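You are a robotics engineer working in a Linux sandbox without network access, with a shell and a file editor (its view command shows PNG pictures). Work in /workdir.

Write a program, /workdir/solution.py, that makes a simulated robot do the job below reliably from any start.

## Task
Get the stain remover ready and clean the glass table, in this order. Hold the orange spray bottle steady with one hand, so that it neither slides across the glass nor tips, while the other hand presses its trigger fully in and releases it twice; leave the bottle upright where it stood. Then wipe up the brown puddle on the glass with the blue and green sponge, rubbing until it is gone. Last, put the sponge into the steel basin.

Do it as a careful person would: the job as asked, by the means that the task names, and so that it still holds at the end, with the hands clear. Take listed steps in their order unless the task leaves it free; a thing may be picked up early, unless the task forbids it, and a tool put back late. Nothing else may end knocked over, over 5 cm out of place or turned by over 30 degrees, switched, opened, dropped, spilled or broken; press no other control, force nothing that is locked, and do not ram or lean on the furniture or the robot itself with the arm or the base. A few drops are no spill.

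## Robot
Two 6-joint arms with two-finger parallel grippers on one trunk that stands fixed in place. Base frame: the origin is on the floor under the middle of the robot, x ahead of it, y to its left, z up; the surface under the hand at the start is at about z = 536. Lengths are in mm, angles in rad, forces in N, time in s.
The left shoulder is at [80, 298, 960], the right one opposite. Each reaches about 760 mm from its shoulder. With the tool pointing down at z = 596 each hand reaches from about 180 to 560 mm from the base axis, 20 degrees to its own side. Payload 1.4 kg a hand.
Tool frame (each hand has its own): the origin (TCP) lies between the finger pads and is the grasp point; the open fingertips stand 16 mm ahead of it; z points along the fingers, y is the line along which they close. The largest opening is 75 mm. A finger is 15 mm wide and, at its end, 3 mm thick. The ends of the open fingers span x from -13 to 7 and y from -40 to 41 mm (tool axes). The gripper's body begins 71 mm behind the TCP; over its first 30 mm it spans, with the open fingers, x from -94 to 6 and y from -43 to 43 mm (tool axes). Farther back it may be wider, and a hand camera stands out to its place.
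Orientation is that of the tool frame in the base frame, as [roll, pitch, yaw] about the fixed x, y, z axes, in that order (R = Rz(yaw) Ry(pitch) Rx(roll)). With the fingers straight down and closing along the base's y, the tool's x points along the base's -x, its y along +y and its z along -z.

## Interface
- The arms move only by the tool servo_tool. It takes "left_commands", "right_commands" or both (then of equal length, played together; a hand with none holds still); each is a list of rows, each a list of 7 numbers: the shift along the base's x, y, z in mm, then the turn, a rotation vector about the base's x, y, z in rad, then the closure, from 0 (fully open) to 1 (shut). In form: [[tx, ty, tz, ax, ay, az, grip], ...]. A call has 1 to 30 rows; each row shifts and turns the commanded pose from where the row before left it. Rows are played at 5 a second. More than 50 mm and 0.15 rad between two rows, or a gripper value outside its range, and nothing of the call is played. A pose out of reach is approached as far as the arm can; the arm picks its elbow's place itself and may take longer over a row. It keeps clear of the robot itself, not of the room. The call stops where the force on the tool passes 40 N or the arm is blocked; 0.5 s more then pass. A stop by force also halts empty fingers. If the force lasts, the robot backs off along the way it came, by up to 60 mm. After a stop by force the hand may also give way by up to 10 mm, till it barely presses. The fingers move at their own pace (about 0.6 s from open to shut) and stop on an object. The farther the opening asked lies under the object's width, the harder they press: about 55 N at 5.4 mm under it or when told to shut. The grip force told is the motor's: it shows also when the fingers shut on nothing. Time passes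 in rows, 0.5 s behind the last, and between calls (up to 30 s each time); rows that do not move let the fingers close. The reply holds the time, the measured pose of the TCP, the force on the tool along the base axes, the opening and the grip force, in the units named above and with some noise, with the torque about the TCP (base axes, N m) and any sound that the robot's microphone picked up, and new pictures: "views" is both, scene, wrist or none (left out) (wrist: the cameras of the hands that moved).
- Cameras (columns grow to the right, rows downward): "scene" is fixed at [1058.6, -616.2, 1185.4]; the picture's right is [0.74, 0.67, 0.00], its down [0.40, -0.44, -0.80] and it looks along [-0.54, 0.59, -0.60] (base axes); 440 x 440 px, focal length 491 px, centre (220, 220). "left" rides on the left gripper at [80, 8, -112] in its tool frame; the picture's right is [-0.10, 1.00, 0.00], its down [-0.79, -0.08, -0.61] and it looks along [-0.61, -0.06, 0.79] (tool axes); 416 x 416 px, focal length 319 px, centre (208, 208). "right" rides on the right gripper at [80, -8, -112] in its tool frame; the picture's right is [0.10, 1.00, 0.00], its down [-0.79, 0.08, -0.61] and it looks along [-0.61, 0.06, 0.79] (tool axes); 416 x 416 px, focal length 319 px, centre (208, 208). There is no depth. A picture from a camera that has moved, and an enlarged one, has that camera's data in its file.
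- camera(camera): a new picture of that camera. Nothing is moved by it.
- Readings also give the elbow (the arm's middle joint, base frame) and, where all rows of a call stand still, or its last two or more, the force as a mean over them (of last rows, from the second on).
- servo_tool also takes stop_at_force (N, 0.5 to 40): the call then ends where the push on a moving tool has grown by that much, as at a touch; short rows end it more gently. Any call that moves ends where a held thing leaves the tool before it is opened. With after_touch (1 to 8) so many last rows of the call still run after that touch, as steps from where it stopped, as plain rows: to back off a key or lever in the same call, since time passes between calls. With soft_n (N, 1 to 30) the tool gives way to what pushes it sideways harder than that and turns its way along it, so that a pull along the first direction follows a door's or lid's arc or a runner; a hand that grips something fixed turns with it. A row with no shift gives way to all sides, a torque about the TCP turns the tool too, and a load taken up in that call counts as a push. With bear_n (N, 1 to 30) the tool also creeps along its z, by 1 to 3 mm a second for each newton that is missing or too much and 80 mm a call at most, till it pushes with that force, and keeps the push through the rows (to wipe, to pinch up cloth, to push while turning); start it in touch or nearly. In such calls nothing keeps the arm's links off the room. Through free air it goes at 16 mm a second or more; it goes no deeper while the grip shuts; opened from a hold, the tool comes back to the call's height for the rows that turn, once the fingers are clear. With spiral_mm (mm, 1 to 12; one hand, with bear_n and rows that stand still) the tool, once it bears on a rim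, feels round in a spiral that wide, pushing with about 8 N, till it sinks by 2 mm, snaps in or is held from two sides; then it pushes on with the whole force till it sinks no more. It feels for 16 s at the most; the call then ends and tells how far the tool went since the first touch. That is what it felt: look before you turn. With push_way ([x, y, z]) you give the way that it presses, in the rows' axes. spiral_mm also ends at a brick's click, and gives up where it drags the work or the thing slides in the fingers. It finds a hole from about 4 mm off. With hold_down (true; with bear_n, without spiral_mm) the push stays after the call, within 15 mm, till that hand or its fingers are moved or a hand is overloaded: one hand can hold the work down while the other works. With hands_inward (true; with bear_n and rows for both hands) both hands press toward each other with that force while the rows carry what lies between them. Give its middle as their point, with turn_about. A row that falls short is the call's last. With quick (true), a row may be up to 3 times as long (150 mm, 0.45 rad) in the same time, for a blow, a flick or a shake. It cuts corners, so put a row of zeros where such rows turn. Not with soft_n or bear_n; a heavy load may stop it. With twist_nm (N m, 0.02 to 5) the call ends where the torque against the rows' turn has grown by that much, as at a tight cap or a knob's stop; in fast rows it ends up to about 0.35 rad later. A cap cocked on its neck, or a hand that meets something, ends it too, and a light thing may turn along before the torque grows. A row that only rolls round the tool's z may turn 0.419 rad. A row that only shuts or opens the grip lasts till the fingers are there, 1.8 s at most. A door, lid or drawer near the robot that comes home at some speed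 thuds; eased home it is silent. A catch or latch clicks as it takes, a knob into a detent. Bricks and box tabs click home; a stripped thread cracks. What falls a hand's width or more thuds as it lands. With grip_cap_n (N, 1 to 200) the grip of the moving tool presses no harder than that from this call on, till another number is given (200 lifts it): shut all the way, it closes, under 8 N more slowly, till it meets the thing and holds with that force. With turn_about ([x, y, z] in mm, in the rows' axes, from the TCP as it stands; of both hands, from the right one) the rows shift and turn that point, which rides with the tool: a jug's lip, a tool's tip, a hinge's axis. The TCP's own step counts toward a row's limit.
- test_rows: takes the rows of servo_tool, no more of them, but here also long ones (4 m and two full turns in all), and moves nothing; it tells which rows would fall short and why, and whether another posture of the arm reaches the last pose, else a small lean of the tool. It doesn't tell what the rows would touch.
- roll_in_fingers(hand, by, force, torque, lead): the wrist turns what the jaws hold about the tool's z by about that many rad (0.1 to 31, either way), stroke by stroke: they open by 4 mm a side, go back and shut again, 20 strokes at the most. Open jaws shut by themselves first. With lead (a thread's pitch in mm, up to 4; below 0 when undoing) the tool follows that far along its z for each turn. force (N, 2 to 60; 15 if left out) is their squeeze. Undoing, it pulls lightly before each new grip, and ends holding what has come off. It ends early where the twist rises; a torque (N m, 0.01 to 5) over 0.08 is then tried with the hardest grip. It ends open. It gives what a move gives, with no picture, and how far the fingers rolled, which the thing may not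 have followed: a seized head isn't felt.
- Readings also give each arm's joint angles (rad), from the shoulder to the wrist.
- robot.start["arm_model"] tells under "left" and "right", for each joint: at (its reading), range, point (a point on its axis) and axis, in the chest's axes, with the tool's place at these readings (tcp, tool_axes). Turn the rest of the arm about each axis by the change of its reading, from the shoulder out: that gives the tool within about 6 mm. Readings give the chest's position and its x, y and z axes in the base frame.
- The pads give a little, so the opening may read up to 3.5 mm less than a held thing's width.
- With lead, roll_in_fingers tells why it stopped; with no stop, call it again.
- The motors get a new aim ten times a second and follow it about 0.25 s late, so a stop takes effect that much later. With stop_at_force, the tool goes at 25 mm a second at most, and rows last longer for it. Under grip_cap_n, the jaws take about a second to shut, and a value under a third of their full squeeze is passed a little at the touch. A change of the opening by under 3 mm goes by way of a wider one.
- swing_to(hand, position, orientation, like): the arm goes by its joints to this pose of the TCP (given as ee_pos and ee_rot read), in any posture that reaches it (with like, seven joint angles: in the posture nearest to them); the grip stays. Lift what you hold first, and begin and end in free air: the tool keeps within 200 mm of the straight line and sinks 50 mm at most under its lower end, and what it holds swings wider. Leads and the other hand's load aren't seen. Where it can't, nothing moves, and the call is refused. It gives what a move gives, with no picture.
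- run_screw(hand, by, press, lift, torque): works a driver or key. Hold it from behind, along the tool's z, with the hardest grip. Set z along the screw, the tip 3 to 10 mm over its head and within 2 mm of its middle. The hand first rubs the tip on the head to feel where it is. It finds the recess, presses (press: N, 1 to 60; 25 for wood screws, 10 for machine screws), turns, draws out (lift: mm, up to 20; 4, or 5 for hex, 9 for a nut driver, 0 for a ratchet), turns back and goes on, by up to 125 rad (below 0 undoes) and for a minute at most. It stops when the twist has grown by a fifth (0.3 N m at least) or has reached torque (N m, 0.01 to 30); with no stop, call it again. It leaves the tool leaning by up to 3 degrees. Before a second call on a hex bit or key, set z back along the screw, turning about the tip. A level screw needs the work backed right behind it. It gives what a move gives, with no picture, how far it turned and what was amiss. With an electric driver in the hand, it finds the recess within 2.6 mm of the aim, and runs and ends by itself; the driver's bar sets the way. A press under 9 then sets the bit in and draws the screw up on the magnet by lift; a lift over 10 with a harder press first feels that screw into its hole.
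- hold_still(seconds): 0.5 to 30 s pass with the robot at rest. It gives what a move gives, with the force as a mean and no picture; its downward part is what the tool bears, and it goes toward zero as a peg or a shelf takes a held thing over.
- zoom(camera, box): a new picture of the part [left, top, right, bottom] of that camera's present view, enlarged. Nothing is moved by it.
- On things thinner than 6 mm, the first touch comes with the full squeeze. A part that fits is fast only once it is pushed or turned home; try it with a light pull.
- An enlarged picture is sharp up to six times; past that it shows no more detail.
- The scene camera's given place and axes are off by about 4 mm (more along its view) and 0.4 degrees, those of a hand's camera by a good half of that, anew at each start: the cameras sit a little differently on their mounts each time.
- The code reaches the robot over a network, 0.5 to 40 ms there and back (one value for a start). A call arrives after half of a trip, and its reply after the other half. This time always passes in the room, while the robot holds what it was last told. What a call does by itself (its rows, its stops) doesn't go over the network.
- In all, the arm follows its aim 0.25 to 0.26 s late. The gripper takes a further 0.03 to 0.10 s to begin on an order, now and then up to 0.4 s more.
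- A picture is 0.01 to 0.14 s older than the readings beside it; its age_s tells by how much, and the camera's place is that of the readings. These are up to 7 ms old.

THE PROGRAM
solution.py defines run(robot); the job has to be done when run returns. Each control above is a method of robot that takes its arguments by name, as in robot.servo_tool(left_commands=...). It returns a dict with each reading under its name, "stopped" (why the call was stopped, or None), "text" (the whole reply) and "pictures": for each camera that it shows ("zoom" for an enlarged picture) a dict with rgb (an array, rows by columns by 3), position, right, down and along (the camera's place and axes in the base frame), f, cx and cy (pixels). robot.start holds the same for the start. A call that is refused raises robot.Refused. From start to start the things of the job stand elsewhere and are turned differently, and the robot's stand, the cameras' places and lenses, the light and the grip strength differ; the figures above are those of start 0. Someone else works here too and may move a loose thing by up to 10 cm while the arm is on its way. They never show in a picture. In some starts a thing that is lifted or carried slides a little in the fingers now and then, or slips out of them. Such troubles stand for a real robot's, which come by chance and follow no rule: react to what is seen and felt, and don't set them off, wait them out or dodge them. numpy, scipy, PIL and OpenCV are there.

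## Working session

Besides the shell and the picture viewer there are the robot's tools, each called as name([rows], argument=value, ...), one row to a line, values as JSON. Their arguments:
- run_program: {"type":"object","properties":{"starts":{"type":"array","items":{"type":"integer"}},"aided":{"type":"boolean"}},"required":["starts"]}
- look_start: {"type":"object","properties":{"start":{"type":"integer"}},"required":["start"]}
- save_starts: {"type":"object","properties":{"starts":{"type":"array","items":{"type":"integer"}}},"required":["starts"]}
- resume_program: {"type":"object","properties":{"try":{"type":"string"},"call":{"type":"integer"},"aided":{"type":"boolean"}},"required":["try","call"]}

Start 0 reads:
time: 0.0
left_ee_pos: [364.5, 260.3, 904.8]
left_ee_rot: [3.135, 0.005, -3.14]
left_contact_force: [0.6, 0.8, 0.1]
left_ft_torque: [0.03, -0.01, -0.01]
left_opening: 75.0
left_grip_force: 0.1
left_joint angles: [0.117, 0.33, 0.0, 1.738, 1.068, 1.58, 0.119]
left_elbow: [164.9, 288.6, 1209.4]
right_ee_pos: [376.4, -117.7, 856.0]
right_ee_rot: [3.134, 0.002, -3.14]
right_contact_force: [-0.7, -0.1, 0.0]
right_ft_torque: [0.04, -0.01, 0.01]
right_opening: 75.3
right_grip_force: 0.2
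right_joint angles: [0.466, 0.581, 0.0, 1.569, 0.986, 1.564, 0.464]
right_elbow: [207.7, -226.8, 1180.2]
chest position: [-0.0, 0.1, 959.8]
chest axes: [[1.0, 0.0, 0.0], [0.0, 1.0, 0.0], [0.0, 0.0, 1.0]]
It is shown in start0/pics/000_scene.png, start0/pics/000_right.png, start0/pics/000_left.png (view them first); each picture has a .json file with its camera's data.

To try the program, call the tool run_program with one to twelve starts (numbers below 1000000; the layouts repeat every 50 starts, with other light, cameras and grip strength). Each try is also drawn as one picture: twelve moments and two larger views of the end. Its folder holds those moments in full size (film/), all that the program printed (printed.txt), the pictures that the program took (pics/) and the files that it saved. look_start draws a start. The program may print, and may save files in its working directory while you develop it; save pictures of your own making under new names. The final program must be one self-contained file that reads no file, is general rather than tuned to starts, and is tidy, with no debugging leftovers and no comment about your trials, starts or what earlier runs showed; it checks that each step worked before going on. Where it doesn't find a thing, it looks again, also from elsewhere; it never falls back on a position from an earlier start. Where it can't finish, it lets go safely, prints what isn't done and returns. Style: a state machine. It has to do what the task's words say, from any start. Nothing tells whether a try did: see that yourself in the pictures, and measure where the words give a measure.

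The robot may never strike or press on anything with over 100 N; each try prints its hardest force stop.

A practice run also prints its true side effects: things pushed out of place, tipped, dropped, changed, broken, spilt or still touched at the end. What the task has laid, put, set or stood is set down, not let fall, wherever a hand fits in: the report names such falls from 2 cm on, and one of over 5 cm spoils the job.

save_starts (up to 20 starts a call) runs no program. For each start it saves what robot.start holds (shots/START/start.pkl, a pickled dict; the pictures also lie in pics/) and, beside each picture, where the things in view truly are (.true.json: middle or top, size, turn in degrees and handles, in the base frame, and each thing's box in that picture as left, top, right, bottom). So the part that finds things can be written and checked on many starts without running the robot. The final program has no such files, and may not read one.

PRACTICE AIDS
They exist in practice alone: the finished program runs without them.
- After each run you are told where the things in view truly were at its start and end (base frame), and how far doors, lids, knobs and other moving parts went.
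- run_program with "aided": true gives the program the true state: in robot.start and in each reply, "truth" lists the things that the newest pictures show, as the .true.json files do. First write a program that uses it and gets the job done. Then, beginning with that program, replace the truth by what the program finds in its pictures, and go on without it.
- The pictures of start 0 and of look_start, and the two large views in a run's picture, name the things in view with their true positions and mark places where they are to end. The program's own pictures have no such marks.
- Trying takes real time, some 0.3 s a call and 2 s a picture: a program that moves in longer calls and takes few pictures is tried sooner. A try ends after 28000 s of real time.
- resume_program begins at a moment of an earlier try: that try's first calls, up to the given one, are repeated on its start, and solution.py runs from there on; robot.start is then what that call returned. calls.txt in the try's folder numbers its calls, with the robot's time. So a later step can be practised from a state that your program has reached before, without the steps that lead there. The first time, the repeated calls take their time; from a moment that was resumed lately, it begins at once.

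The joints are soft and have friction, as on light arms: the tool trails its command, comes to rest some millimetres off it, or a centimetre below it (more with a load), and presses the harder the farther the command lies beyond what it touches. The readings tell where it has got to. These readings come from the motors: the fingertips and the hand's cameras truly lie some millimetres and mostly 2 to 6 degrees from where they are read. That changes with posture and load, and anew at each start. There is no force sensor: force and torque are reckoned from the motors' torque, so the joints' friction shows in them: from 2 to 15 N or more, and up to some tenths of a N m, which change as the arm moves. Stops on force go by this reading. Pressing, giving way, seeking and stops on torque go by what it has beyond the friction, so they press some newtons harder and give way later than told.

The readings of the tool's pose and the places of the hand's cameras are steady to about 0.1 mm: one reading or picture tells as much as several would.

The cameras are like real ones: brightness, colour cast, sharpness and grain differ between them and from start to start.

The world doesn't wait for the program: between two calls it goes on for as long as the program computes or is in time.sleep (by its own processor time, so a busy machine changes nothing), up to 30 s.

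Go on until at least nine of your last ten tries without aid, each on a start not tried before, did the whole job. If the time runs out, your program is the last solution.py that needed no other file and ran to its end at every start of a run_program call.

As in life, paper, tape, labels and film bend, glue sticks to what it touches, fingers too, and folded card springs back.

```bash
cd /workdir; ls -laR . | head -50; cat start0/pics/*.json; nproc; free -g; python3 -V
```

```text
.:
total 16
drwxr-xr-x  4 agent agent 4096 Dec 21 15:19 .
drwxr-xr-x 22 root  root  4096 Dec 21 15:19 ..
drwxr-xr-x  2 agent agent 4096 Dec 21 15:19 pics
drwxr-xr-x  3 agent agent 4096 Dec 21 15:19 start0

./pics:
total 8
drwxr-xr-x 2 agent agent 4096 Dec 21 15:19 .
drwxr-xr-x 4 agent agent 4096 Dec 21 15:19 ..

./start0:
total 12
drwxr-xr-x 3 agent agent 4096 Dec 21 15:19 .
drwxr-xr-x 4 agent agent 4096 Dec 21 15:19 ..
drwxr-xr-x 2 agent agent 4096 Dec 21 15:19 pics

./start0/pics:
total 664
drwxr-xr-x 2 agent agent   4096 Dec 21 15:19 .
drwxr-xr-x 3 agent agent   4096 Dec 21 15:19 ..
-rw-r--r-- 1 agent agent    195 Jan  1  1970 000_left.json
-rw-r--r-- 1 agent agent 197375 Jan  1  1970 000_left.png
-rw-r--r-- 1 agent agent    196 Jan  1  1970 000_right.json
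-rw-r--r-- 1 agent agent 197801 Jan  1  1970 000_right.png
-rw-r--r-- 1 agent agent    195 Jan  1  1970 000_scene.json
-rw-r--r-- 1 agent agent 256518 Jan  1  1970 000_scene.png
{"position": [284.1, 267.3, 1016.9], "right": [0.096, 0.9954, 0.0087], "down": [0.7842, -0.081, 0.6153], "along": [0.6131, -0.0522, -0.7883], "f": 318.7, "cx": 208.0, "cy": 208.0, "age_s": 0.019}{"position": [297.8, -126.3, 967.6], "right": [-0.0991, 0.9951, 0.0083], "down": [0.7868, 0.0732, 0.6129], "along": [0.6093, 0.0673, -0.7901], "f": 318.7, "cx": 208.0, "cy": 208.0, "age_s": 0.024}{"position": [1058.6, -616.2, 1185.4], "right": [0.742, 0.6704, 0.0], "down": [0.4016, -0.4445, -0.8007], "along": [-0.5368, 0.5941, -0.599], "f": 491.2, "cx": 220.0, "cy": 220.0, "age_s": 0.024}2
               total        used        free      shared  buff/cache   available
Mem:               3           0           3           0           0           3
Swap:              0           0           0
Python 3.13.15
```

View /workdir/start0/pics/000_scene.png

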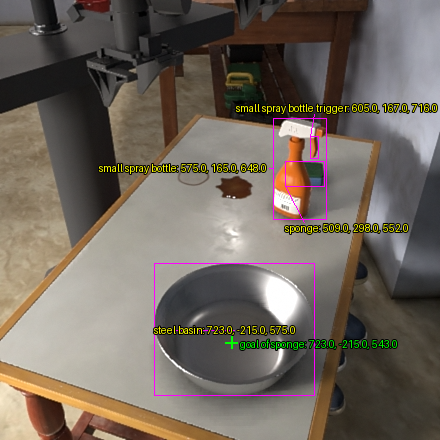

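View /workdir/start0/pics/000_right.png

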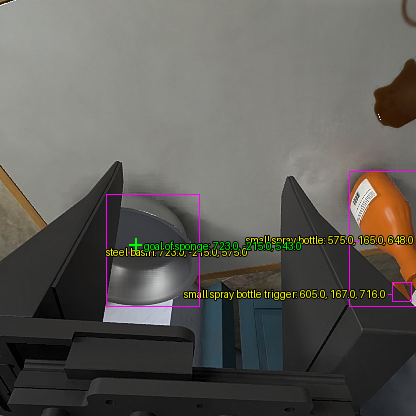

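View /workdir/start0/pics/000_left.png

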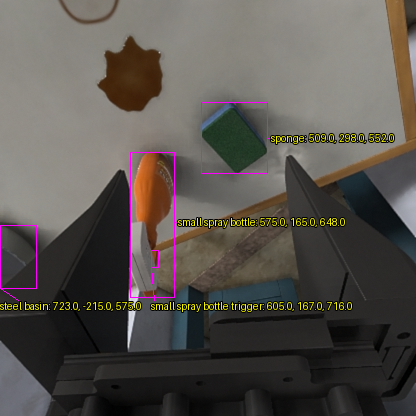

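save_starts(starts=[0,1,2,3,4,5,6,7,8,9,10,11,12,13,14,15,16,17,18,19])

```text
shots/0: start.pkl, pics/000_scene.true.json, pics/000_right.true.json, pics/000_left.true.json
shots/1: start.pkl, pics/000_scene.true.json, pics/000_right.true.json, pics/000_left.true.json
shots/2: start.pkl, pics/000_scene.true.json, pics/000_right.true.json, pics/000_left.true.json
shots/3: start.pkl, pics/000_scene.true.json, pics/000_right.true.json, pics/000_left.true.json
shots/4: start.pkl, pics/000_scene.true.json, pics/000_right.true.json, pics/000_left.true.json
shots/5: start.pkl, pics/000_scene.true.json, pics/000_right.true.json, pics/000_left.true.json
shots/6: start.pkl, pics/000_scene.true.json, pics/000_right.true.json, pics/000_left.true.json
shots/7: start.pkl, pics/000_scene.true.json, pics/000_right.true.json, pics/000_left.true.json
shots/8: start.pkl, pics/000_scene.true.json, pics/000_right.true.json, pics/000_left.true.json
shots/9: start.pkl, pics/000_scene.true.json, pics/000_right.true.json, pics/000_left.true.json
shots/10: start.pkl, pics/000_scene.true.json, pics/000_right.true.json, pics/000_left.true.json
shots/11: start.pkl, pics/000_scene.true.json, pics/000_right.true.json, pics/000_left.true.json
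shots/12: start.pkl, pics/000_scene.true.json, pics/000_right.true.json, pics/000_left.true.json
shots/13: start.pkl, pics/000_scene.true.json, pics/000_right.true.json, pics/000_left.true.json
shots/14: start.pkl, pics/000_scene.true.json, pics/000_right.true.json, pics/000_left.true.json
shots/15: start.pkl, pics/000_scene.true.json, pics/000_right.true.json, pics/000_left.true.json
shots/16: start.pkl, pics/000_scene.true.json, pics/000_right.true.json, pics/000_left.true.json
shots/17: start.pkl, pics/000_scene.true.json, pics/000_right.true.json, pics/000_left.true.json
shots/18: start.pkl, pics/000_scene.true.json, pics/000_right.true.json, pics/000_left.true.json
shots/19: start.pkl, pics/000_scene.true.json, pics/000_right.true.json, pics/000_left.true.json
```

look_start(start=1)

```text
time: 0.0
left_ee_pos: [377.2, 118.8, 911.6]
left_ee_rot: [-3.141, 0.009, 3.138]
left_contact_force: [0.9, 0.3, -0.1]
left_ft_torque: [0.02, -0.04, 0.03]
left_opening: 75.0
left_grip_force: 0.1
left_joint angles: [0.468, 0.525, 0.0, 1.428, 1.18, 1.576, 0.464]
left_elbow: [198.7, 231.8, 1188.2]
right_ee_pos: [370.2, -139.6, 834.5]
right_ee_rot: [3.133, 0.005, 3.141]
right_contact_force: [-0.2, -0.3, 0.5]
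right_ft_torque: [-0.01, 0.0, -0.01]
right_opening: 75.2
right_grip_force: 0.1
right_joint angles: [0.422, 0.555, 0.0, 1.703, 0.874, 1.566, 0.422]
right_elbow: [205.2, -234.3, 1183.2]
chest position: [0.1, 0.0, 960.1]
chest axes: [[1.0, 0.0, 0.0], [0.0, 1.0, 0.0], [0.0, 0.0, 1.0]]
pictures: runs/002_start1/pics/000_scene.png, runs/002_start1/pics/000_right.png, runs/002_start1/pics/000_left.png
```

save_starts(starts=[20,21,22,23,24,25,26,27,28,29])

```text
shots/20: start.pkl, pics/000_scene.true.json, pics/000_right.true.json, pics/000_left.true.json
shots/21: start.pkl, pics/000_scene.true.json, pics/000_right.true.json, pics/000_left.true.json
shots/22: start.pkl, pics/000_scene.true.json, pics/000_right.true.json, pics/000_left.true.json
shots/23: start.pkl, pics/000_scene.true.json, pics/000_right.true.json, pics/000_left.true.json
shots/24: start.pkl, pics/000_scene.true.json, pics/000_right.true.json, pics/000_left.true.json
shots/25: start.pkl, pics/000_scene.true.json, pics/000_right.true.json, pics/000_left.true.json
shots/26: start.pkl, pics/000_scene.true.json, pics/000_right.true.json, pics/000_left.true.json
shots/27: start.pkl, pics/000_scene.true.json, pics/000_right.true.json, pics/000_left.true.json
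shots/28: start.pkl, pics/000_scene.true.json, pics/000_right.true.json, pics/000_left.true.json
shots/29: start.pkl, pics/000_scene.true.json, pics/000_right.true.json, pics/000_left.true.json
```

```bash
cd /workdir; ls -R shots/0; cat shots/0/pics/000_scene.true.json; echo; python3 -c "
import pickle,pprint
s=pickle.load(open('shots/0/start.pkl','rb'))
for k,v in s.items():
    if k=='pictures':
        for c,p in v.items(): print(c,{a:(b if a!='rgb' else b.shape) for a,b in p.items()})
    else: print(k, v)
"; pip list 2>/dev/null
```

```text
shots/0:
pics
start.pkl

shots/0/pics:
000_left.json
000_left.png
000_left.true.json
000_right.json
000_right.png
000_right.true.json
000_scene.json
000_scene.png
000_scene.true.json
{"time_s": 0.0, "things": [{"name": "small spray bottle", "centre": [575.0, 165.0, 648.0], "size": [99.0, 52.0, 225.0], "yaw": -177.0, "tilt": 0, "foot_top_z": [536.0, 761.0], "box": [273, 118, 326, 219]}, {"name": "small spray bottle trigger", "centre": [605.0, 167.0, 716.0], "handles": [[612.0, 167.0, 711.0]], "moves": "turns", "axis": [-0.06, 1.0, 0.0], "pivot": [601.0, 167.0, 739.0], "now": -0.0, "shut_open": [0.0, 20.0], "box": [310, 136, 318, 158]}, {"name": "sponge", "centre": [509.0, 298.0, 552.0], "corners": [[528.0, 349.0, 553.0], [455.0, 297.0, 565.0], [490.0, 248.0, 539.0], [563.0, 300.0, 539.0]], "top_z": 568.0, "box": [285, 161, 324, 186]}, {"name": "steel basin", "centre": [723.0, -215.0, 575.0], "size": [248.0, 242.0, 78.0], "yaw": 119.0, "tilt": 0, "foot_top_z": [536.0, 614.0], "box": [154, 263, 314, 395]}]}
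stopped None
text time: 0.0
left_ee_pos: [364.5, 260.3, 904.8]
left_ee_rot: [3.135, 0.005, -3.14]
left_contact_force: [0.6, 0.8, 0.1]
left_ft_torque: [0.03, -0.01, -0.01]
left_opening: 75.0
left_grip_force: 0.1
left_joint angles: [0.117, 0.33, 0.0, 1.738, 1.068, 1.58, 0.119]
left_elbow: [164.9, 288.6, 1209.4]
right_ee_pos: [376.4, -117.7, 856.0]
right_ee_rot: [3.134, 0.002, -3.14]
right_contact_force: [-0.7, -0.1, 0.0]
right_ft_torque: [0.04, -0.01, 0.01]
right_opening: 75.3
right_grip_force: 0.2
right_joint angles: [0.466, 0.581, 0.0, 1.569, 0.986, 1.564, 0.464]
right_elbow: [207.7, -226.8, 1180.2]
chest position: [-0.0, 0.1, 959.8]
chest axes: [[1.0, 0.0, 0.0], [0.0, 1.0, 0.0], [0.0, 0.0, 1.0]]
time 0.0
left_ee_pos [364.5, 260.3, 904.8]
left_ee_rot [3.135, 0.005, -3.14]
left_contact_force [0.6, 0.8, 0.1]
left_ft_torque [0.03, -0.01, -0.01]
left_opening 75.0
left_grip_force 0.1
left_joint angles [0.117, 0.33, 0.0, 1.738, 1.068, 1.58, 0.119]
left_elbow [164.9, 288.6, 1209.4]
right_ee_pos [376.4, -117.7, 856.0]
right_ee_rot [3.134, 0.002, -3.14]
right_contact_force [-0.7, -0.1, 0.0]
right_ft_torque [0.04, -0.01, 0.01]
right_opening 75.3
right_grip_force 0.2
right_joint angles [0.466, 0.581, 0.0, 1.569, 0.986, 1.564, 0.464]
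right_elbow [207.7, -226.8, 1180.2]
chest position [-0.0, 0.1, 959.8]
chest axes [[1.0, 0.0, 0.0], [0.0, 1.0, 0.0], [0.0, 0.0, 1.0]]
scene {'position': array([1058.6, -616.2, 1185.4]), 'right': array([0.742 , 0.6704, 0.    ]), 'down': array([ 0.4016, -0.4445, -0.8007]), 'along': array([-0.5368,  0.5941, -0.599 ]), 'f': 491.2, 'cx': 220.0, 'cy': 220.0, 'age_s': 0.024, 'rgb': (440, 440, 3)}
right {'position': array([ 297.8, -126.3,  967.6]), 'right': array([-0.0991,  0.9951,  0.0083]), 'down': array([0.7868, 0.0732, 0.6129]), 'along': array([ 0.6093,  0.0673, -0.7901]), 'f': 318.7, 'cx': 208.0, 'cy': 208.0, 'age_s': 0.024, 'rgb': (416, 416, 3)}
left {'position': array([ 284.1,  267.3, 1016.9]), 'right': array([0.096 , 0.9954, 0.0087]), 'down': array([ 0.7842, -0.081 ,  0.6153]), 'along': array([ 0.6131, -0.0522, -0.7883]), 'f': 318.7, 'cx': 208.0, 'cy': 208.0, 'age_s': 0.019, 'rgb': (416, 416, 3)}
arm_model {'left': {'at': [0.11711, 0.33022, 0.0, 1.73835, 1.06797, 1.57882, 0.11868], 'range': [[-2.58309, 3.01942], [-1.53589, 2.05949], [0.0, 0.0], [0.03491, 3.05433], [-1.53589, 1.53589], [0.03491, 3.10669], [-2.05949, 2.05949]], 'point': [[60.0, 300.0, -40.9], [79.9, 297.6, 0.0], [79.9, 297.6, 0.0], [164.9, 287.6, 249.7], [407.1, 259.2, 185.5], [446.7, 254.5, 111.7], [407.7, 259.4, 76.2]], 'axis': [[0.0, 0.0, -1.0], [0.1168, 0.9932, 0.0], [0.0, 0.0, 0.0], [0.1168, 0.9932, 0.0], [0.1168, 0.9932, 0.0], [0.9931, -0.1168, 0.0049], [-0.0058, -0.0074, 1.0]], 'slides': [False, False, False, False, False, False, False], 'tcp': [364.5, 260.3, -55.1], 'tool_axes': [[-1.0, -0.0017, -0.0058], [-0.0017, 1.0, 0.0074], [0.0058, 0.0074, -1.0]]}, 'right': {'at': [0.466, 0.58154, 0.0, 1.5694, 0.98629, 1.56451, 0.46443], 'range': [[-2.58309, 3.01942], [-1.53589, 2.05949], [0.0, 0.0], [0.03491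, 3.05433], [-1.53589, 1.53589], [0.03491, 3.10669], [-2.05949, 2.05949]], 'point': [[60.0, -300.0, -40.9], [77.9, -291.0, 0.0], [77.9, -291.0, 0.0], [207.4, -225.8, 220.6], [419.8, -119.0, 136.5], [455.4, -101.1, 62.7], [420.2, -118.6, 27.2]], 'axis': [[0.0, 0.0, 1.0], [-0.4493, 0.8934, 0.0], [0.0, 0.0, 0.0], [-0.4493, 0.8934, 0.0], [-0.4493, 0.8934, 0.0], [-0.8934, -0.4493, -0.0045], [0.0012, 0.0077, -1.0]], 'slides': [False, False, False, False, False, False, False], 'tcp': [376.4, -117.7, -103.8], 'tool_axes': [[-1.0, -0.0016, -0.0012], [-0.0016, 1.0, 0.0077], [0.0012, 0.0077, -1.0]]}}
```

```bash
cd /workdir; cat > summ.py <<'E'
import json,pickle,numpy as np,sys,glob
from PIL import Image
ids=sorted(int(p.split('/')[1]) for p in glob.glob('shots/*'))
for i in ids:
    T={}
    for c in ['scene','left','right']:
        for t in json.load(open(f'shots/{i}/pics/000_{c}.true.json'))['things']: T.setdefault(t['name'],t)
    s=pickle.load(open(f'shots/{i}/start.pkl','rb'))
    b=T.get('small spray bottle',{});tr=T.get('small spray bottle trigger',{});sp=T.get('sponge',{});ba=T.get('steel basin',{})
    print(i,'B',b.get('centre'),b.get('size'),b.get('yaw'),b.get('foot_top_z'),'T',tr.get('handles'),tr.get('pivot'),'S',sp.get('centre'),'Ba',ba.get('centre'),ba.get('size'),[k for k in T if k not in('small spray bottle','small spray bottle trigger','sponge','steel basin')], s['pictures']['scene']['position'])
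for k in range(0,len(ids),12):
    im=Image.new('RGB',(440*4,440*3))
    for j,i in enumerate(ids[k:k+12]):
        im.paste(Image.open(f'shots/{i}/pics/000_scene.png'),(440*(j%4),440*(j//4)))
    im.save(f'm{k//12}.png')
E
python3 summ.py
```

```text
0 B [575.0, 165.0, 648.0] [99.0, 52.0, 225.0] -177.0 [536.0, 761.0] T [[612.0, 167.0, 711.0]] [601.0, 167.0, 739.0] S [509.0, 298.0, 552.0] Ba [723.0, -215.0, 575.0] [248.0, 242.0, 78.0] [] [1058.6 -616.2 1185.4]
1 B [434.0, -18.0, 648.0] [99.0, 52.0, 225.0] 135.0 [536.0, 761.0] T [[460.0, -44.0, 711.0]] [453.0, -37.0, 739.0] S [524.0, 149.0, 552.0] Ba [487.0, -317.0, 575.0] [248.0, 242.0, 78.0] [] [ 800.9  391.5 1338.5]
2 B [602.0, 59.0, 648.0] [99.0, 52.0, 225.0] 176.0 [536.0, 761.0] T [[640.0, 56.0, 711.0]] [629.0, 57.0, 739.0] S [578.0, 272.0, 552.0] Ba [570.0, -215.0, 575.0] [248.0, 242.0, 78.0] [] [ 835.2 -728.2 1637.8]
3 B [479.0, -30.0, 648.0] [99.0, 52.0, 225.0] 169.0 [536.0, 761.0] T [[516.0, -37.0, 711.0]] [505.0, -35.0, 739.0] S [553.0, 191.0, 552.0] Ba [530.0, -336.0, 575.0] [248.0, 242.0, 78.0] [] [ 987.2  459.8 1169.3]
4 B [534.0, -51.0, 648.0] [99.0, 52.0, 225.0] 15.0 [536.0, 761.0] T [[498.0, -61.0, 711.0]] [509.0, -58.0, 739.0] S [492.0, 289.0, 552.0] Ba [508.0, -353.0, 575.0] [248.0, 242.0, 78.0] [] [ 664.1 -601.1 1368.1]
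5 B [508.0, -33.0, 648.0] [99.0, 52.0, 225.0] -51.0 [536.0, 761.0] T [[484.0, -4.0, 711.0]] [491.0, -12.0, 739.0] S [537.0, 186.0, 552.0] Ba [678.0, -243.0, 575.0] [248.0, 242.0, 78.0] [] [1321.1  576.5 1479.9]
6 B [565.0, -3.0, 648.0] [99.0, 52.0, 225.0] 93.0 [536.0, 761.0] T [[567.0, -40.0, 711.0]] [566.0, -29.0, 739.0] S [568.0, 272.0, 552.0] Ba [740.0, -244.0, 575.0] [248.0, 242.0, 78.0] [] [1079.4 -284.3 1462.2]
7 B [518.0, -47.0, 648.0] [99.0, 52.0, 225.0] -125.0 [536.0, 761.0] T [[540.0, -16.0, 711.0]] [534.0, -25.0, 739.0] S [531.0, 223.0, 552.0] Ba [658.0, -276.0, 575.0] [248.0, 242.0, 78.0] [] [1255.4 -200.2 1197.7]
8 B [587.0, 7.0, 648.0] [99.0, 52.0, 225.0] -170.0 [536.0, 761.0] T [[624.0, 13.0, 711.0]] [613.0, 11.0, 739.0] S [344.0, 296.0, 552.0] Ba [503.0, -291.0, 575.0] [248.0, 242.0, 78.0] [] [1044.1 -771.1 1513.1]
9 B [597.0, 39.0, 648.0] [99.0, 52.0, 225.0] 55.0 [536.0, 761.0] T [[575.0, 8.0, 711.0]] [582.0, 17.0, 739.0] S [482.0, 255.0, 552.0] Ba [467.0, -302.0, 575.0] [248.0, 242.0, 78.0] [] [ 954.6 -518.8 1721. ]
10 B [459.0, 33.0, 648.0] [99.0, 52.0, 225.0] -138.0 [536.0, 761.0] T [[487.0, 58.0, 711.0]] [479.0, 50.0, 739.0] S [560.0, 197.0, 552.0] Ba [619.0, -243.0, 575.0] [248.0, 242.0, 78.0] [] [1063.  -483.3 1233.5]
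11 B [489.0, 36.0, 648.0] [99.0, 52.0, 225.0] -26.0 [536.0, 761.0] T [[456.0, 52.0, 711.0]] [466.0, 47.0, 739.0] S [404.0, 296.0, 552.0] Ba [525.0, -327.0, 575.0] [248.0, 242.0, 78.0] [] [ 105.3 -643.7 1330. ]
12 B [538.0, 40.0, 648.0] [99.0, 52.0, 225.0] -111.0 [536.0, 761.0] T [[551.0, 76.0, 711.0]] [547.0, 65.0, 739.0] S [544.0, 285.0, 552.0] Ba [622.0, -297.0, 575.0] [248.0, 242.0, 78.0] [] [1107.5 -556.7 1173.2]
13 B [525.0, -83.0, 648.0] [99.0, 52.0, 225.0] -33.0 [536.0, 761.0] T [[493.0, -62.0, 711.0]] [502.0, -68.0, 739.0] S [530.0, 329.0, 552.0] Ba [675.0, -295.0, 575.0] [248.0, 242.0, 78.0] [] [1314.4   52.1 1229. ]
14 B [626.0, -24.0, 648.0] [99.0, 52.0, 225.0] -75.0 [536.0, 761.0] T [[616.0, 12.0, 711.0]] [619.0, 1.0, 739.0] S [619.0, 267.0, 552.0] Ba [535.0, -338.0, 575.0] [248.0, 242.0, 78.0] [] [ 885.9  551.6 1234.2]
15 B [364.0, -34.0, 648.0] [99.0, 52.0, 225.0] 53.0 [536.0, 761.0] T [[341.0, -64.0, 711.0]] [348.0, -55.0, 739.0] S [369.0, 293.0, 552.0] Ba [517.0, -347.0, 575.0] [248.0, 242.0, 78.0] [] [1030.8 -149.3 1397.9]
16 B [593.0, 28.0, 648.0] [99.0, 52.0, 225.0] 96.0 [536.0, 761.0] T [[597.0, -10.0, 711.0]] [596.0, 1.0, 739.0] S [348.0, 298.0, 552.0] Ba [628.0, -245.0, 575.0] [248.0, 242.0, 78.0] [] [1445.8 -388.9 1446.2]
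17 B [541.0, 5.0, 648.0] [99.0, 52.0, 225.0] -124.0 [536.0, 761.0] T [[563.0, 36.0, 711.0]] [556.0, 27.0, 739.0] S [508.0, 403.0, 552.0] Ba [632.0, -209.0, 575.0] [248.0, 242.0, 78.0] [] [ 1145.1 -1029.7  1794.6]
18 B [444.0, -39.0, 648.0] [99.0, 52.0, 225.0] 78.0 [536.0, 761.0] T [[437.0, -75.0, 711.0]] [439.0, -65.0, 739.0] S [508.0, 146.0, 552.0] Ba [494.0, -320.0, 575.0] [248.0, 242.0, 78.0] [] [1119.1 -227.1 1220. ]
19 B [472.0, -128.0, 648.0] [99.0, 52.0, 225.0] 38.0 [536.0, 761.0] T [[442.0, -150.0, 711.0]] [451.0, -144.0, 739.0] S [423.0, 320.0, 552.0] Ba [713.0, -282.0, 575.0] [248.0, 242.0, 78.0] [] [1287.7 -111.4 1287.4]
20 B [591.0, 164.0, 648.0] [99.0, 52.0, 225.0] 77.0 [536.0, 761.0] T [[582.0, 128.0, 711.0]] [585.0, 139.0, 739.0] S [546.0, 410.0, 552.0] Ba [518.0, -265.0, 575.0] [248.0, 242.0, 78.0] [] [1111.5 -386.8 1285. ]
21 B [410.0, -121.0, 648.0] [99.0, 52.0, 225.0] 152.0 [536.0, 761.0] T [[443.0, -138.0, 711.0]] [433.0, -133.0, 739.0] S [626.0, 228.0, 552.0] Ba [676.0, -208.0, 575.0] [248.0, 242.0, 78.0] [] [1117.9  187.2 1368.3]
22 B [562.0, 96.0, 648.0] [99.0, 52.0, 225.0] 57.0 [536.0, 761.0] T [[542.0, 65.0, 711.0]] [548.0, 74.0, 739.0] S [455.0, 252.0, 552.0] Ba [535.0, -279.0, 575.0] [248.0, 242.0, 78.0] [] [ 643.4 -736.9 1198.7]
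23 B [517.0, 49.0, 648.0] [99.0, 52.0, 225.0] -90.0 [536.0, 761.0] T [[517.0, 86.0, 711.0]] [517.0, 75.0, 739.0] S [414.0, 334.0, 552.0] Ba [578.0, -229.0, 575.0] [248.0, 242.0, 78.0] [] [1094.5  329.9 1237. ]
24 B [449.0, -118.0, 648.0] [99.0, 52.0, 225.0] -81.0 [536.0, 761.0] T [[443.0, -81.0, 711.0]] [445.0, -92.0, 739.0] S [540.0, 151.0, 552.0] Ba [659.0, -270.0, 575.0] [248.0, 242.0, 78.0] [] [1159.3  302.9 1185.4]
25 B [641.0, 29.0, 648.0] [99.0, 52.0, 225.0] 131.0 [536.0, 761.0] T [[665.0, 0.0, 711.0]] [658.0, 9.0, 739.0] S [572.0, 240.0, 552.0] Ba [526.0, -212.0, 575.0] [248.0, 242.0, 78.0] [] [ 903.4  453.5 1271.4]
26 B [475.0, 150.0, 648.0] [99.0, 52.0, 225.0] 129.0 [536.0, 761.0] T [[499.0, 121.0, 711.0]] [492.0, 130.0, 739.0] S [443.0, 357.0, 552.0] Ba [629.0, -226.0, 575.0] [248.0, 242.0, 78.0] [] [1239.4   18.8 1258.1]
27 B [403.0, -105.0, 648.0] [99.0, 52.0, 225.0] 112.0 [536.0, 761.0] T [[417.0, -140.0, 711.0]] [412.0, -129.0, 739.0] S [481.0, 198.0, 552.0] Ba [587.0, -387.0, 575.0] [248.0, 242.0, 78.0] [] [1433.7  345.9 1370.2]
28 B [554.0, 195.0, 648.0] [99.0, 52.0, 225.0] -54.0 [536.0, 761.0] T [[532.0, 225.0, 711.0]] [539.0, 216.0, 739.0] S [573.0, 323.0, 552.0] Ba [551.0, -225.0, 575.0] [248.0, 242.0, 78.0] [] [1276.1  768.7 1914.1]
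29 B [580.0, -32.0, 648.0] [99.0, 52.0, 225.0] -27.0 [536.0, 761.0] T [[546.0, -15.0, 711.0]] [556.0, -20.0, 739.0] S [506.0, 186.0, 552.0] Ba [465.0, -240.0, 575.0] [248.0, 242.0, 78.0] [] [ 854.6  517.2 1146.4]
```

View /workdir/m0.png

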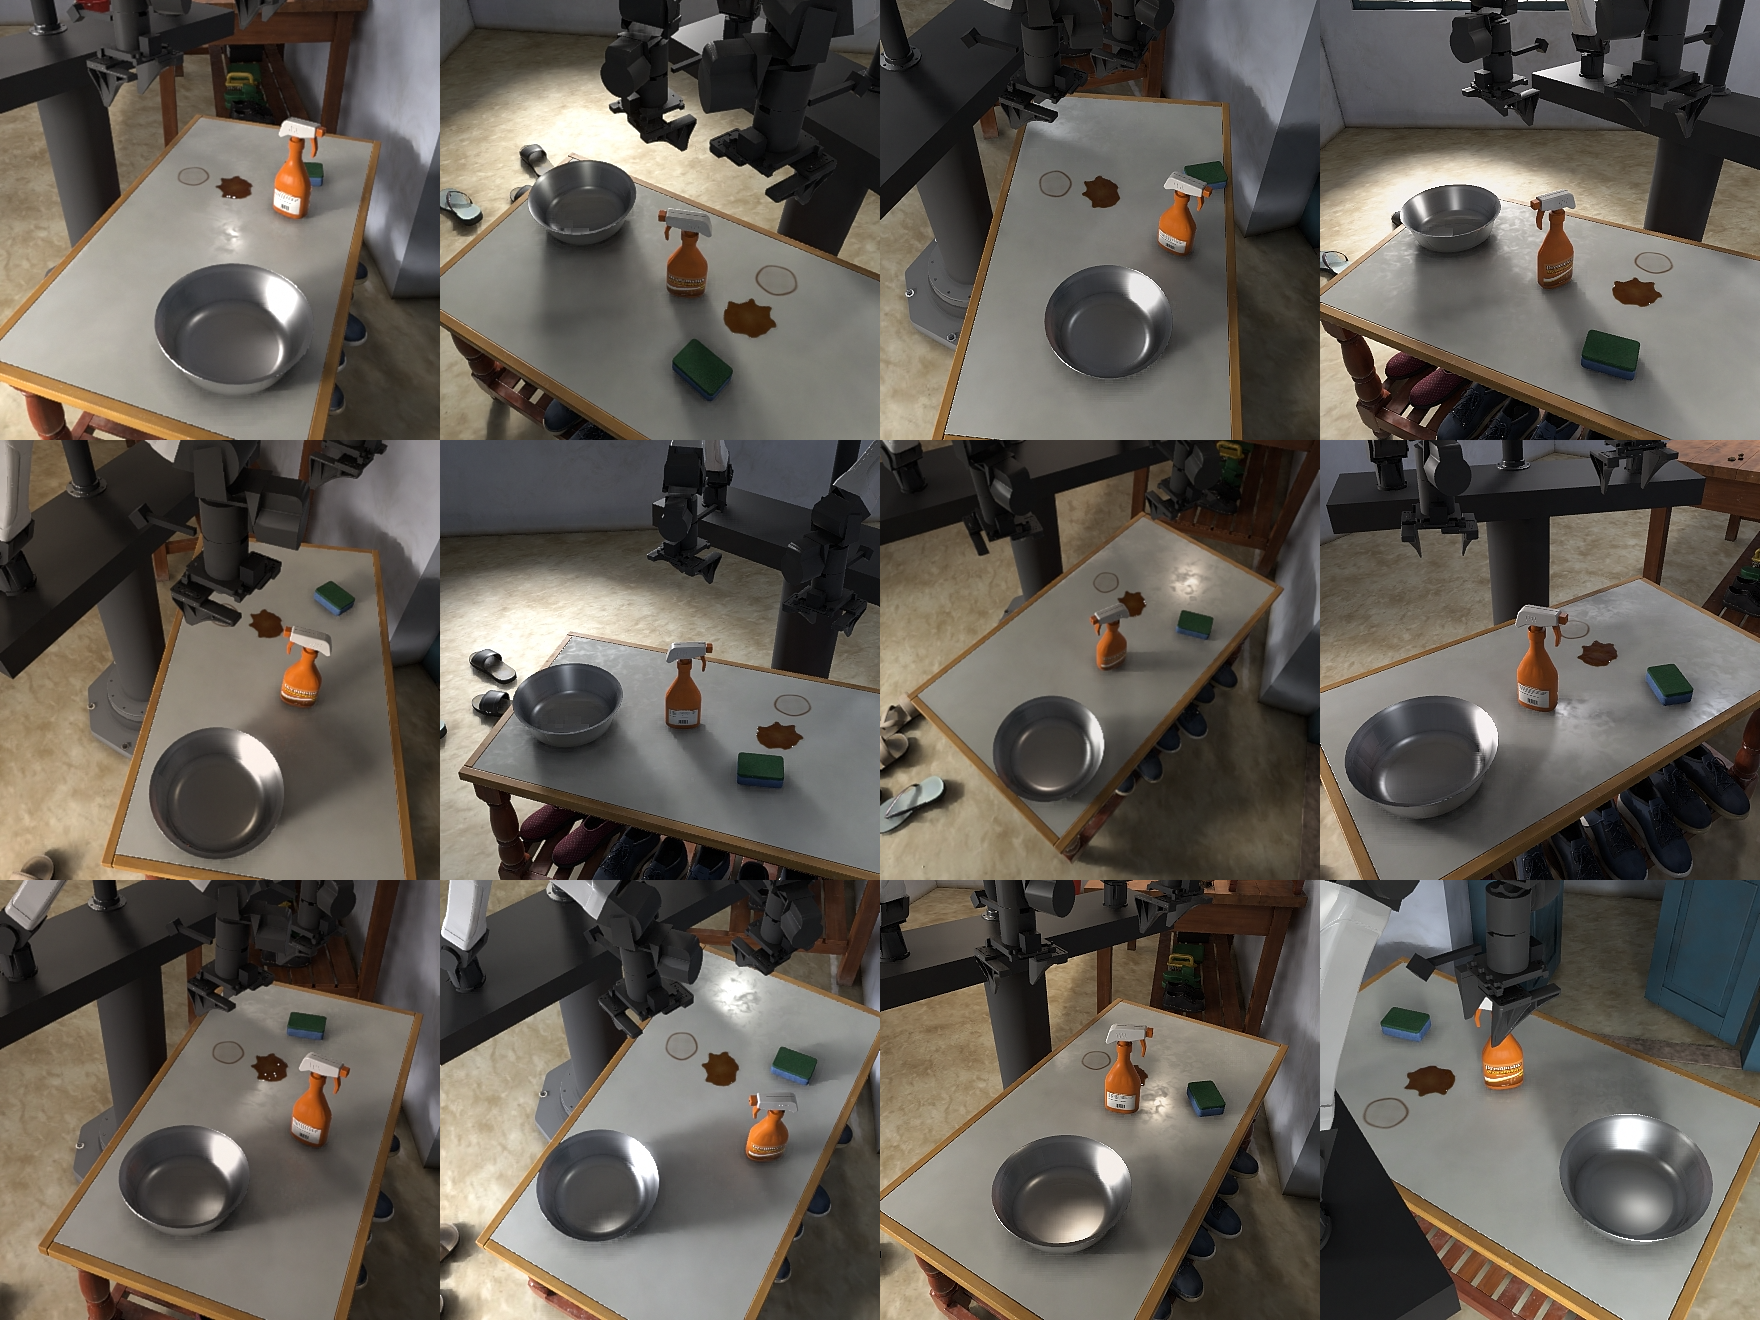

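View /workdir/m1.png

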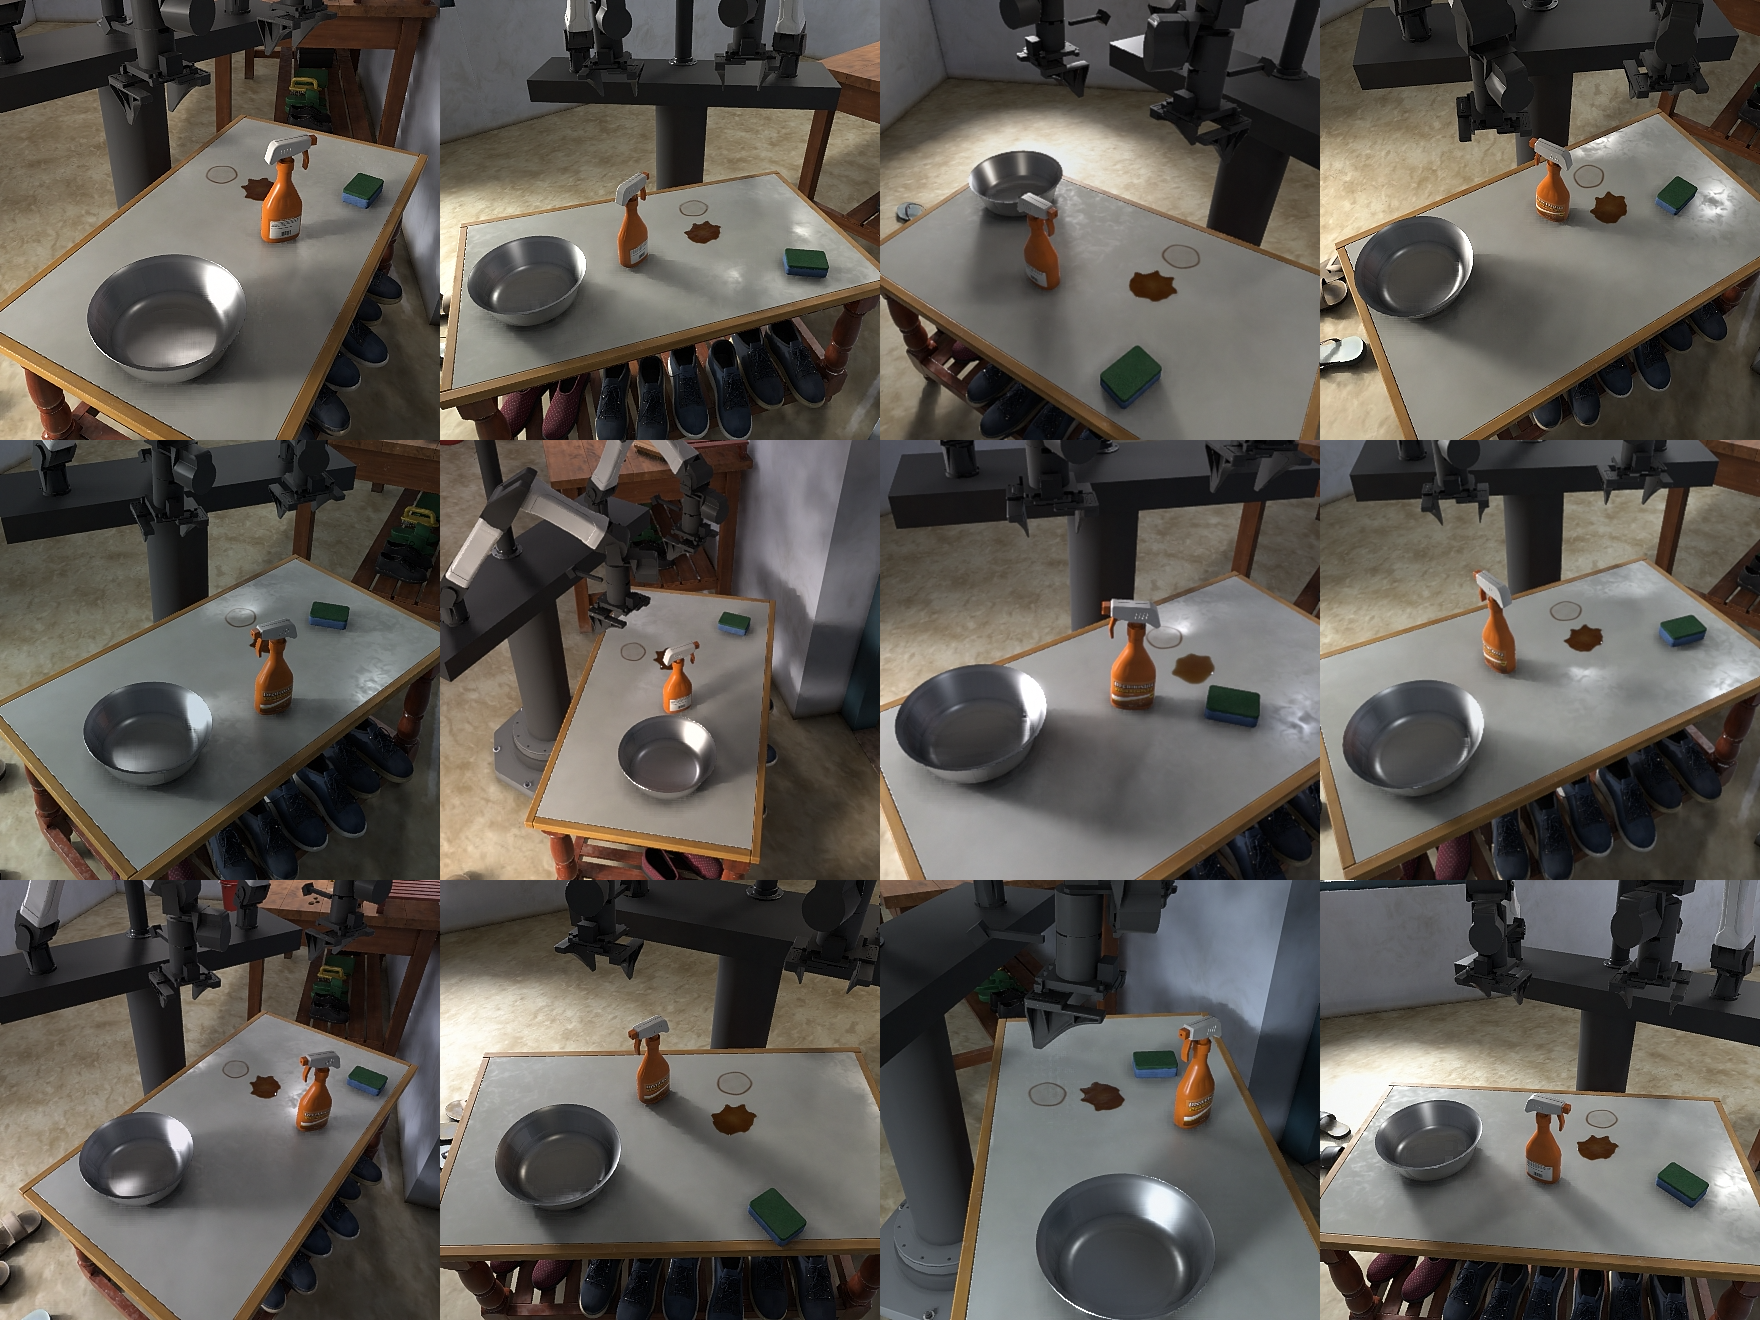

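```bash
cd /workdir; cat > solution.py <<'E'
import pickle, numpy as np
def run(robot):
    s=robot.start
    out={'start':s,'z':[]}
    print(s['truth'])
    T=s['truth']
    import json
    p=s['pictures']['scene']
    def proj(X):
        d=np.array(X)-p['position']; z=d@p['along']
        return np.array([p['cx']+p['f']*(d@p['right'])/z,p['cy']+p['f']*(d@p['down'])/z]),z
    things=T if isinstance(T,list) else T['things']
    b=[t for t in things if t['name']=='small spray bottle'][0]
    c=np.array(b['centre'])
    for X,r in ((c,135),(c+[0,0,70],65)):
        u,z=proj(X); h=r*p['f']/z
        r_=robot.zoom(camera='scene',box=[float(u[0]-h),float(u[1]-h),float(u[0]+h),float(u[1]+h)])
        out['z'].append(r_)
    print(r_['text'])
    pickle.dump(out,open('out.pkl','wb'))
E
```

```text
(no output)
```

run_program(starts=[0,18,23,13], aided=true)

```text
start 0: the program ran to its end; ended at 0 s after 2 calls; force stops 0; side effects: sponge was laid on the spill, not wiped over it; picture: runs/004_start0/film.png
truly, at the start (base frame, mm): small spray bottle middle [575.0, 165.0, 648.0], turned -177.0 degrees; small spray bottle trigger middle [605.0, 167.0, 716.0], turned to -0.0 degrees (shut 0.0, open 20.0); sponge middle [509.0, 298.0, 552.0]; steel basin middle [723.0, -215.0, 575.0], turned 119.0 degrees
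truly, at the end (base frame, mm): small spray bottle middle [575.0, 165.0, 648.0], turned -177.0 degrees; small spray bottle trigger middle [605.0, 167.0, 716.0], turned to -0.0 degrees (shut 0.0, open 20.0); sponge middle [509.0, 298.0, 552.0]; steel basin middle [723.0, -215.0, 575.0], turned 119.0 degrees
truly, parts that move: small spray bottle trigger turns from 0 (shut) to 20 (open) degrees: -0 at the start, -0 to -0 on the way, -0 at the end
[{'name': 'small spray bottle', 'centre': [575.0, 165.0, 648.0], 'size': [99.0, 52.0, 225.0], 'yaw': -177.0, 'tilt': 0, 'foot_top_z': [536.0, 761.0]}, {'name': 'small spray bottle trigger', 'centre': [605.0, 167.0, 716.0], 'handles': [[612.0, 167.0, 711.0]], 'moves': 'turns', 'axis': [-0.06, 1.0, 0.0], 'pivot': [601.0, 167.0, 739.0], 'now': -0.0, 'shut_open': [0.0, 20.0]}, {'name': 'sponge', 'centre': [509.0, 298.0, 552.0], 'corners': [[528.0, 349.0, 553.0], [455.0, 297.0, 565.0], [490.0, 248.0, 539.0], [563.0, 300.0, 539.0]], 'top_z': 568.0}, {'name': 'steel basin', 'centre': [723.0, -215.0, 575.0], 'size': [248.0, 242.0, 78.0], 'yaw': 119.0, 'tilt': 0, 'foot_top_z': [536.0, 614.0]}]
6.92 times; it has an f, cx and cy of its own

start 18: the program ran to its end; ended at 0 s after 2 calls; force stops 0; side effects: sponge was laid on the spill, not wiped over it; picture: runs/004_start18/film.png
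truly, at the start (base frame, mm): small spray bottle middle [444.0, -39.0, 648.0], turned 78.0 degrees; small spray bottle trigger middle [438.0, -69.0, 716.0], turned to -0.0 degrees (shut 0.0, open 20.0); sponge middle [508.0, 146.0, 552.0]; steel basin middle [494.0, -320.0, 575.0], turned 72.0 degrees
truly, at the end (base frame, mm): small spray bottle middle [444.0, -39.0, 648.0], turned 78.0 degrees; small spray bottle trigger middle [438.0, -69.0, 716.0], turned to -0.0 degrees (shut 0.0, open 20.0); sponge middle [508.0, 146.0, 552.0]; steel basin middle [494.0, -320.0, 575.0], turned 72.0 degrees
truly, parts that move: small spray bottle trigger turns from 0 (shut) to 20 (open) degrees: -0 at the start, -0 to -0 on the way, -0 at the end
[{'name': 'small spray bottle', 'centre': [444.0, -39.0, 648.0], 'size': [99.0, 52.0, 225.0], 'yaw': 78.0, 'tilt': 0, 'foot_top_z': [536.0, 761.0]}, {'name': 'small spray bottle trigger', 'centre': [438.0, -69.0, 716.0], 'handles': [[437.0, -75.0, 711.0]], 'moves': 'turns', 'axis': [0.98, -0.21, 0.0], 'pivot': [439.0, -65.0, 739.0], 'now': -0.0, 'shut_open': [0.0, 20.0]}, {'name': 'sponge', 'centre': [508.0, 146.0, 552.0], 'corners': [[554.0, 172.0, 553.0], [501.0, 199.0, 539.0], [461.0, 119.0, 539.0], [515.0, 92.0, 539.0]], 'top_z': 568.0}, {'name': 'steel basin', 'centre': [494.0, -320.0, 575.0], 'size': [248.0, 242.0, 78.0], 'yaw': 72.0, 'tilt': 0, 'foot_top_z': [536.0, 614.0]}]
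5.75 times; it has an f, cx and cy of its own

start 23: the program ran to its end; ended at 0 s after 2 calls; force stops 0; side effects: sponge was laid on the spill, not wiped over it; picture: runs/004_start23/film.png
truly, at the start (base frame, mm): small spray bottle middle [517.0, 49.0, 648.0], turned -90.0 degrees; small spray bottle trigger middle [517.0, 79.0, 716.0], turned to -0.0 degrees (shut 0.0, open 20.0); sponge middle [414.0, 334.0, 552.0]; steel basin middle [578.0, -229.0, 575.0], turned 128.0 degrees
truly, at the end (base frame, mm): small spray bottle middle [517.0, 49.0, 648.0], turned -90.0 degrees; small spray bottle trigger middle [517.0, 79.0, 716.0], turned to -0.0 degrees (shut 0.0, open 20.0); sponge middle [414.0, 334.0, 552.0]; steel basin middle [578.0, -229.0, 575.0], turned 128.0 degrees
truly, parts that move: small spray bottle trigger turns from 0 (shut) to 20 (open) degrees: -0 at the start, -0 to -0 on the way, -0 at the end
[{'name': 'small spray bottle', 'centre': [517.0, 49.0, 648.0], 'size': [99.0, 52.0, 225.0], 'yaw': -90.0, 'tilt': 0, 'foot_top_z': [536.0, 761.0]}, {'name': 'small spray bottle trigger', 'centre': [517.0, 79.0, 716.0], 'handles': [[517.0, 86.0, 711.0]], 'moves': 'turns', 'axis': [-1.0, 0.0, 0.0], 'pivot': [517.0, 75.0, 739.0], 'now': -0.0, 'shut_open': [0.0, 20.0]}, {'name': 'sponge', 'centre': [414.0, 334.0, 552.0], 'corners': [[457.0, 366.0, 553.0], [401.0, 387.0, 539.0], [370.0, 303.0, 539.0], [426.0, 282.0, 539.0]], 'top_z': 568.0}, {'name': 'steel basin', 'centre': [578.0, -229.0, 575.0], 'size': [248.0, 242.0, 78.0], 'yaw': 128.0, 'tilt': 0, 'foot_top_z': [536.0, 614.0]}]
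6.96 times; it has an f, cx and cy of its own

start 13: the program ran to its end; ended at 0 s after 2 calls; force stops 0; side effects: sponge was laid on the spill, not wiped over it; picture: runs/004_start13/film.png
truly, at the start (base frame, mm): small spray bottle middle [525.0, -83.0, 648.0], turned -33.0 degrees; small spray bottle trigger middle [499.0, -66.0, 716.0], turned to -0.0 degrees (shut 0.0, open 20.0); sponge middle [530.0, 329.0, 552.0]; steel basin middle [675.0, -295.0, 575.0], turned 59.0 degrees
truly, at the end (base frame, mm): small spray bottle middle [525.0, -83.0, 648.0], turned -33.0 degrees; small spray bottle trigger middle [499.0, -66.0, 716.0], turned to -0.0 degrees (shut 0.0, open 20.0); sponge middle [530.0, 329.0, 552.0]; steel basin middle [675.0, -295.0, 575.0], turned 59.0 degrees
truly, parts that move: small spray bottle trigger turns from 0 (shut) to 20 (open) degrees: -0 at the start, -0 to -0 on the way, -0 at the end
[{'name': 'small spray bottle', 'centre': [525.0, -83.0, 648.0], 'size': [99.0, 52.0, 225.0], 'yaw': -33.0, 'tilt': 0, 'foot_top_z': [536.0, 761.0]}, {'name': 'small spray bottle trigger', 'centre': [499.0, -66.0, 716.0], 'handles': [[493.0, -62.0, 711.0]], 'moves': 'turns', 'axis': [-0.55, -0.84, 0.0], 'pivot': [502.0, -68.0, 739.0], 'now': -0.0, 'shut_open': [0.0, 20.0]}, {'name': 'sponge', 'centre': [530.0, 329.0, 552.0], 'corners': [[561.0, 373.0, 539.0], [501.0, 375.0, 539.0], [498.0, 285.0, 553.0], [558.0, 283.0, 539.0]], 'top_z': 568.0}, {'name': 'steel basin', 'centre': [675.0, -295.0, 575.0], 'size': [248.0, 242.0, 78.0], 'yaw': 59.0, 'tilt': 0, 'foot_top_z': [536.0, 614.0]}]
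7.60 times; it has an f, cx and cy of its own
```

```bash
cd /workdir; ls -R runs/004_start0; cat runs/004_start0/calls.txt; python3 -c "
import pickle,numpy as np
from PIL import Image
im=Image.new('RGB',(440*4,880))
for j,s in enumerate([0,18,23,13]):
    o=pickle.load(open(f'runs/004_start{s}/out.pkl','rb'))
    for k,z in enumerate(o['z']):
        p=z['pictures']['zoom']; print(p['rgb'].shape,p['f'],p['cx'],p['cy'])
        im.paste(Image.fromarray(p['rgb']).resize((440,440)),(440*j,440*k))
im.save('a.png')
"
```

```text
runs/004_start0:
calls.txt
film
film.png
out.pkl
pics
printed.txt
solution.py

runs/004_start0/film:
00_0s.png
01_0s.png
02_0s.png
03_0s.png
04_0s.png
05_0s.png
06_0s.png
07_0s.png
08_0s.png
09_0s.png
10_0s.png
11_0s.png

runs/004_start0/pics:
000_left.json
000_left.png
000_right.json
000_right.png
000_scene.json
000_scene.png
001_zoom.json
001_zoom.png
002_zoom.json
002_zoom.png
1 0.1 s zoom
2 0.1 s zoom
(440, 440, 3) 1703.0 -48.5 401.0
(440, 440, 3) 3397.9 -338.3 785.9
(440, 440, 3) 1471.6 131.6 226.0
(440, 440, 3) 2906.7 36.2 415.3
(440, 440, 3) 1413.0 203.6 75.4
(440, 440, 3) 2792.4 185.9 110.0
(440, 440, 3) 1609.1 323.1 208.2
(440, 440, 3) 3201.4 434.3 387.6
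```

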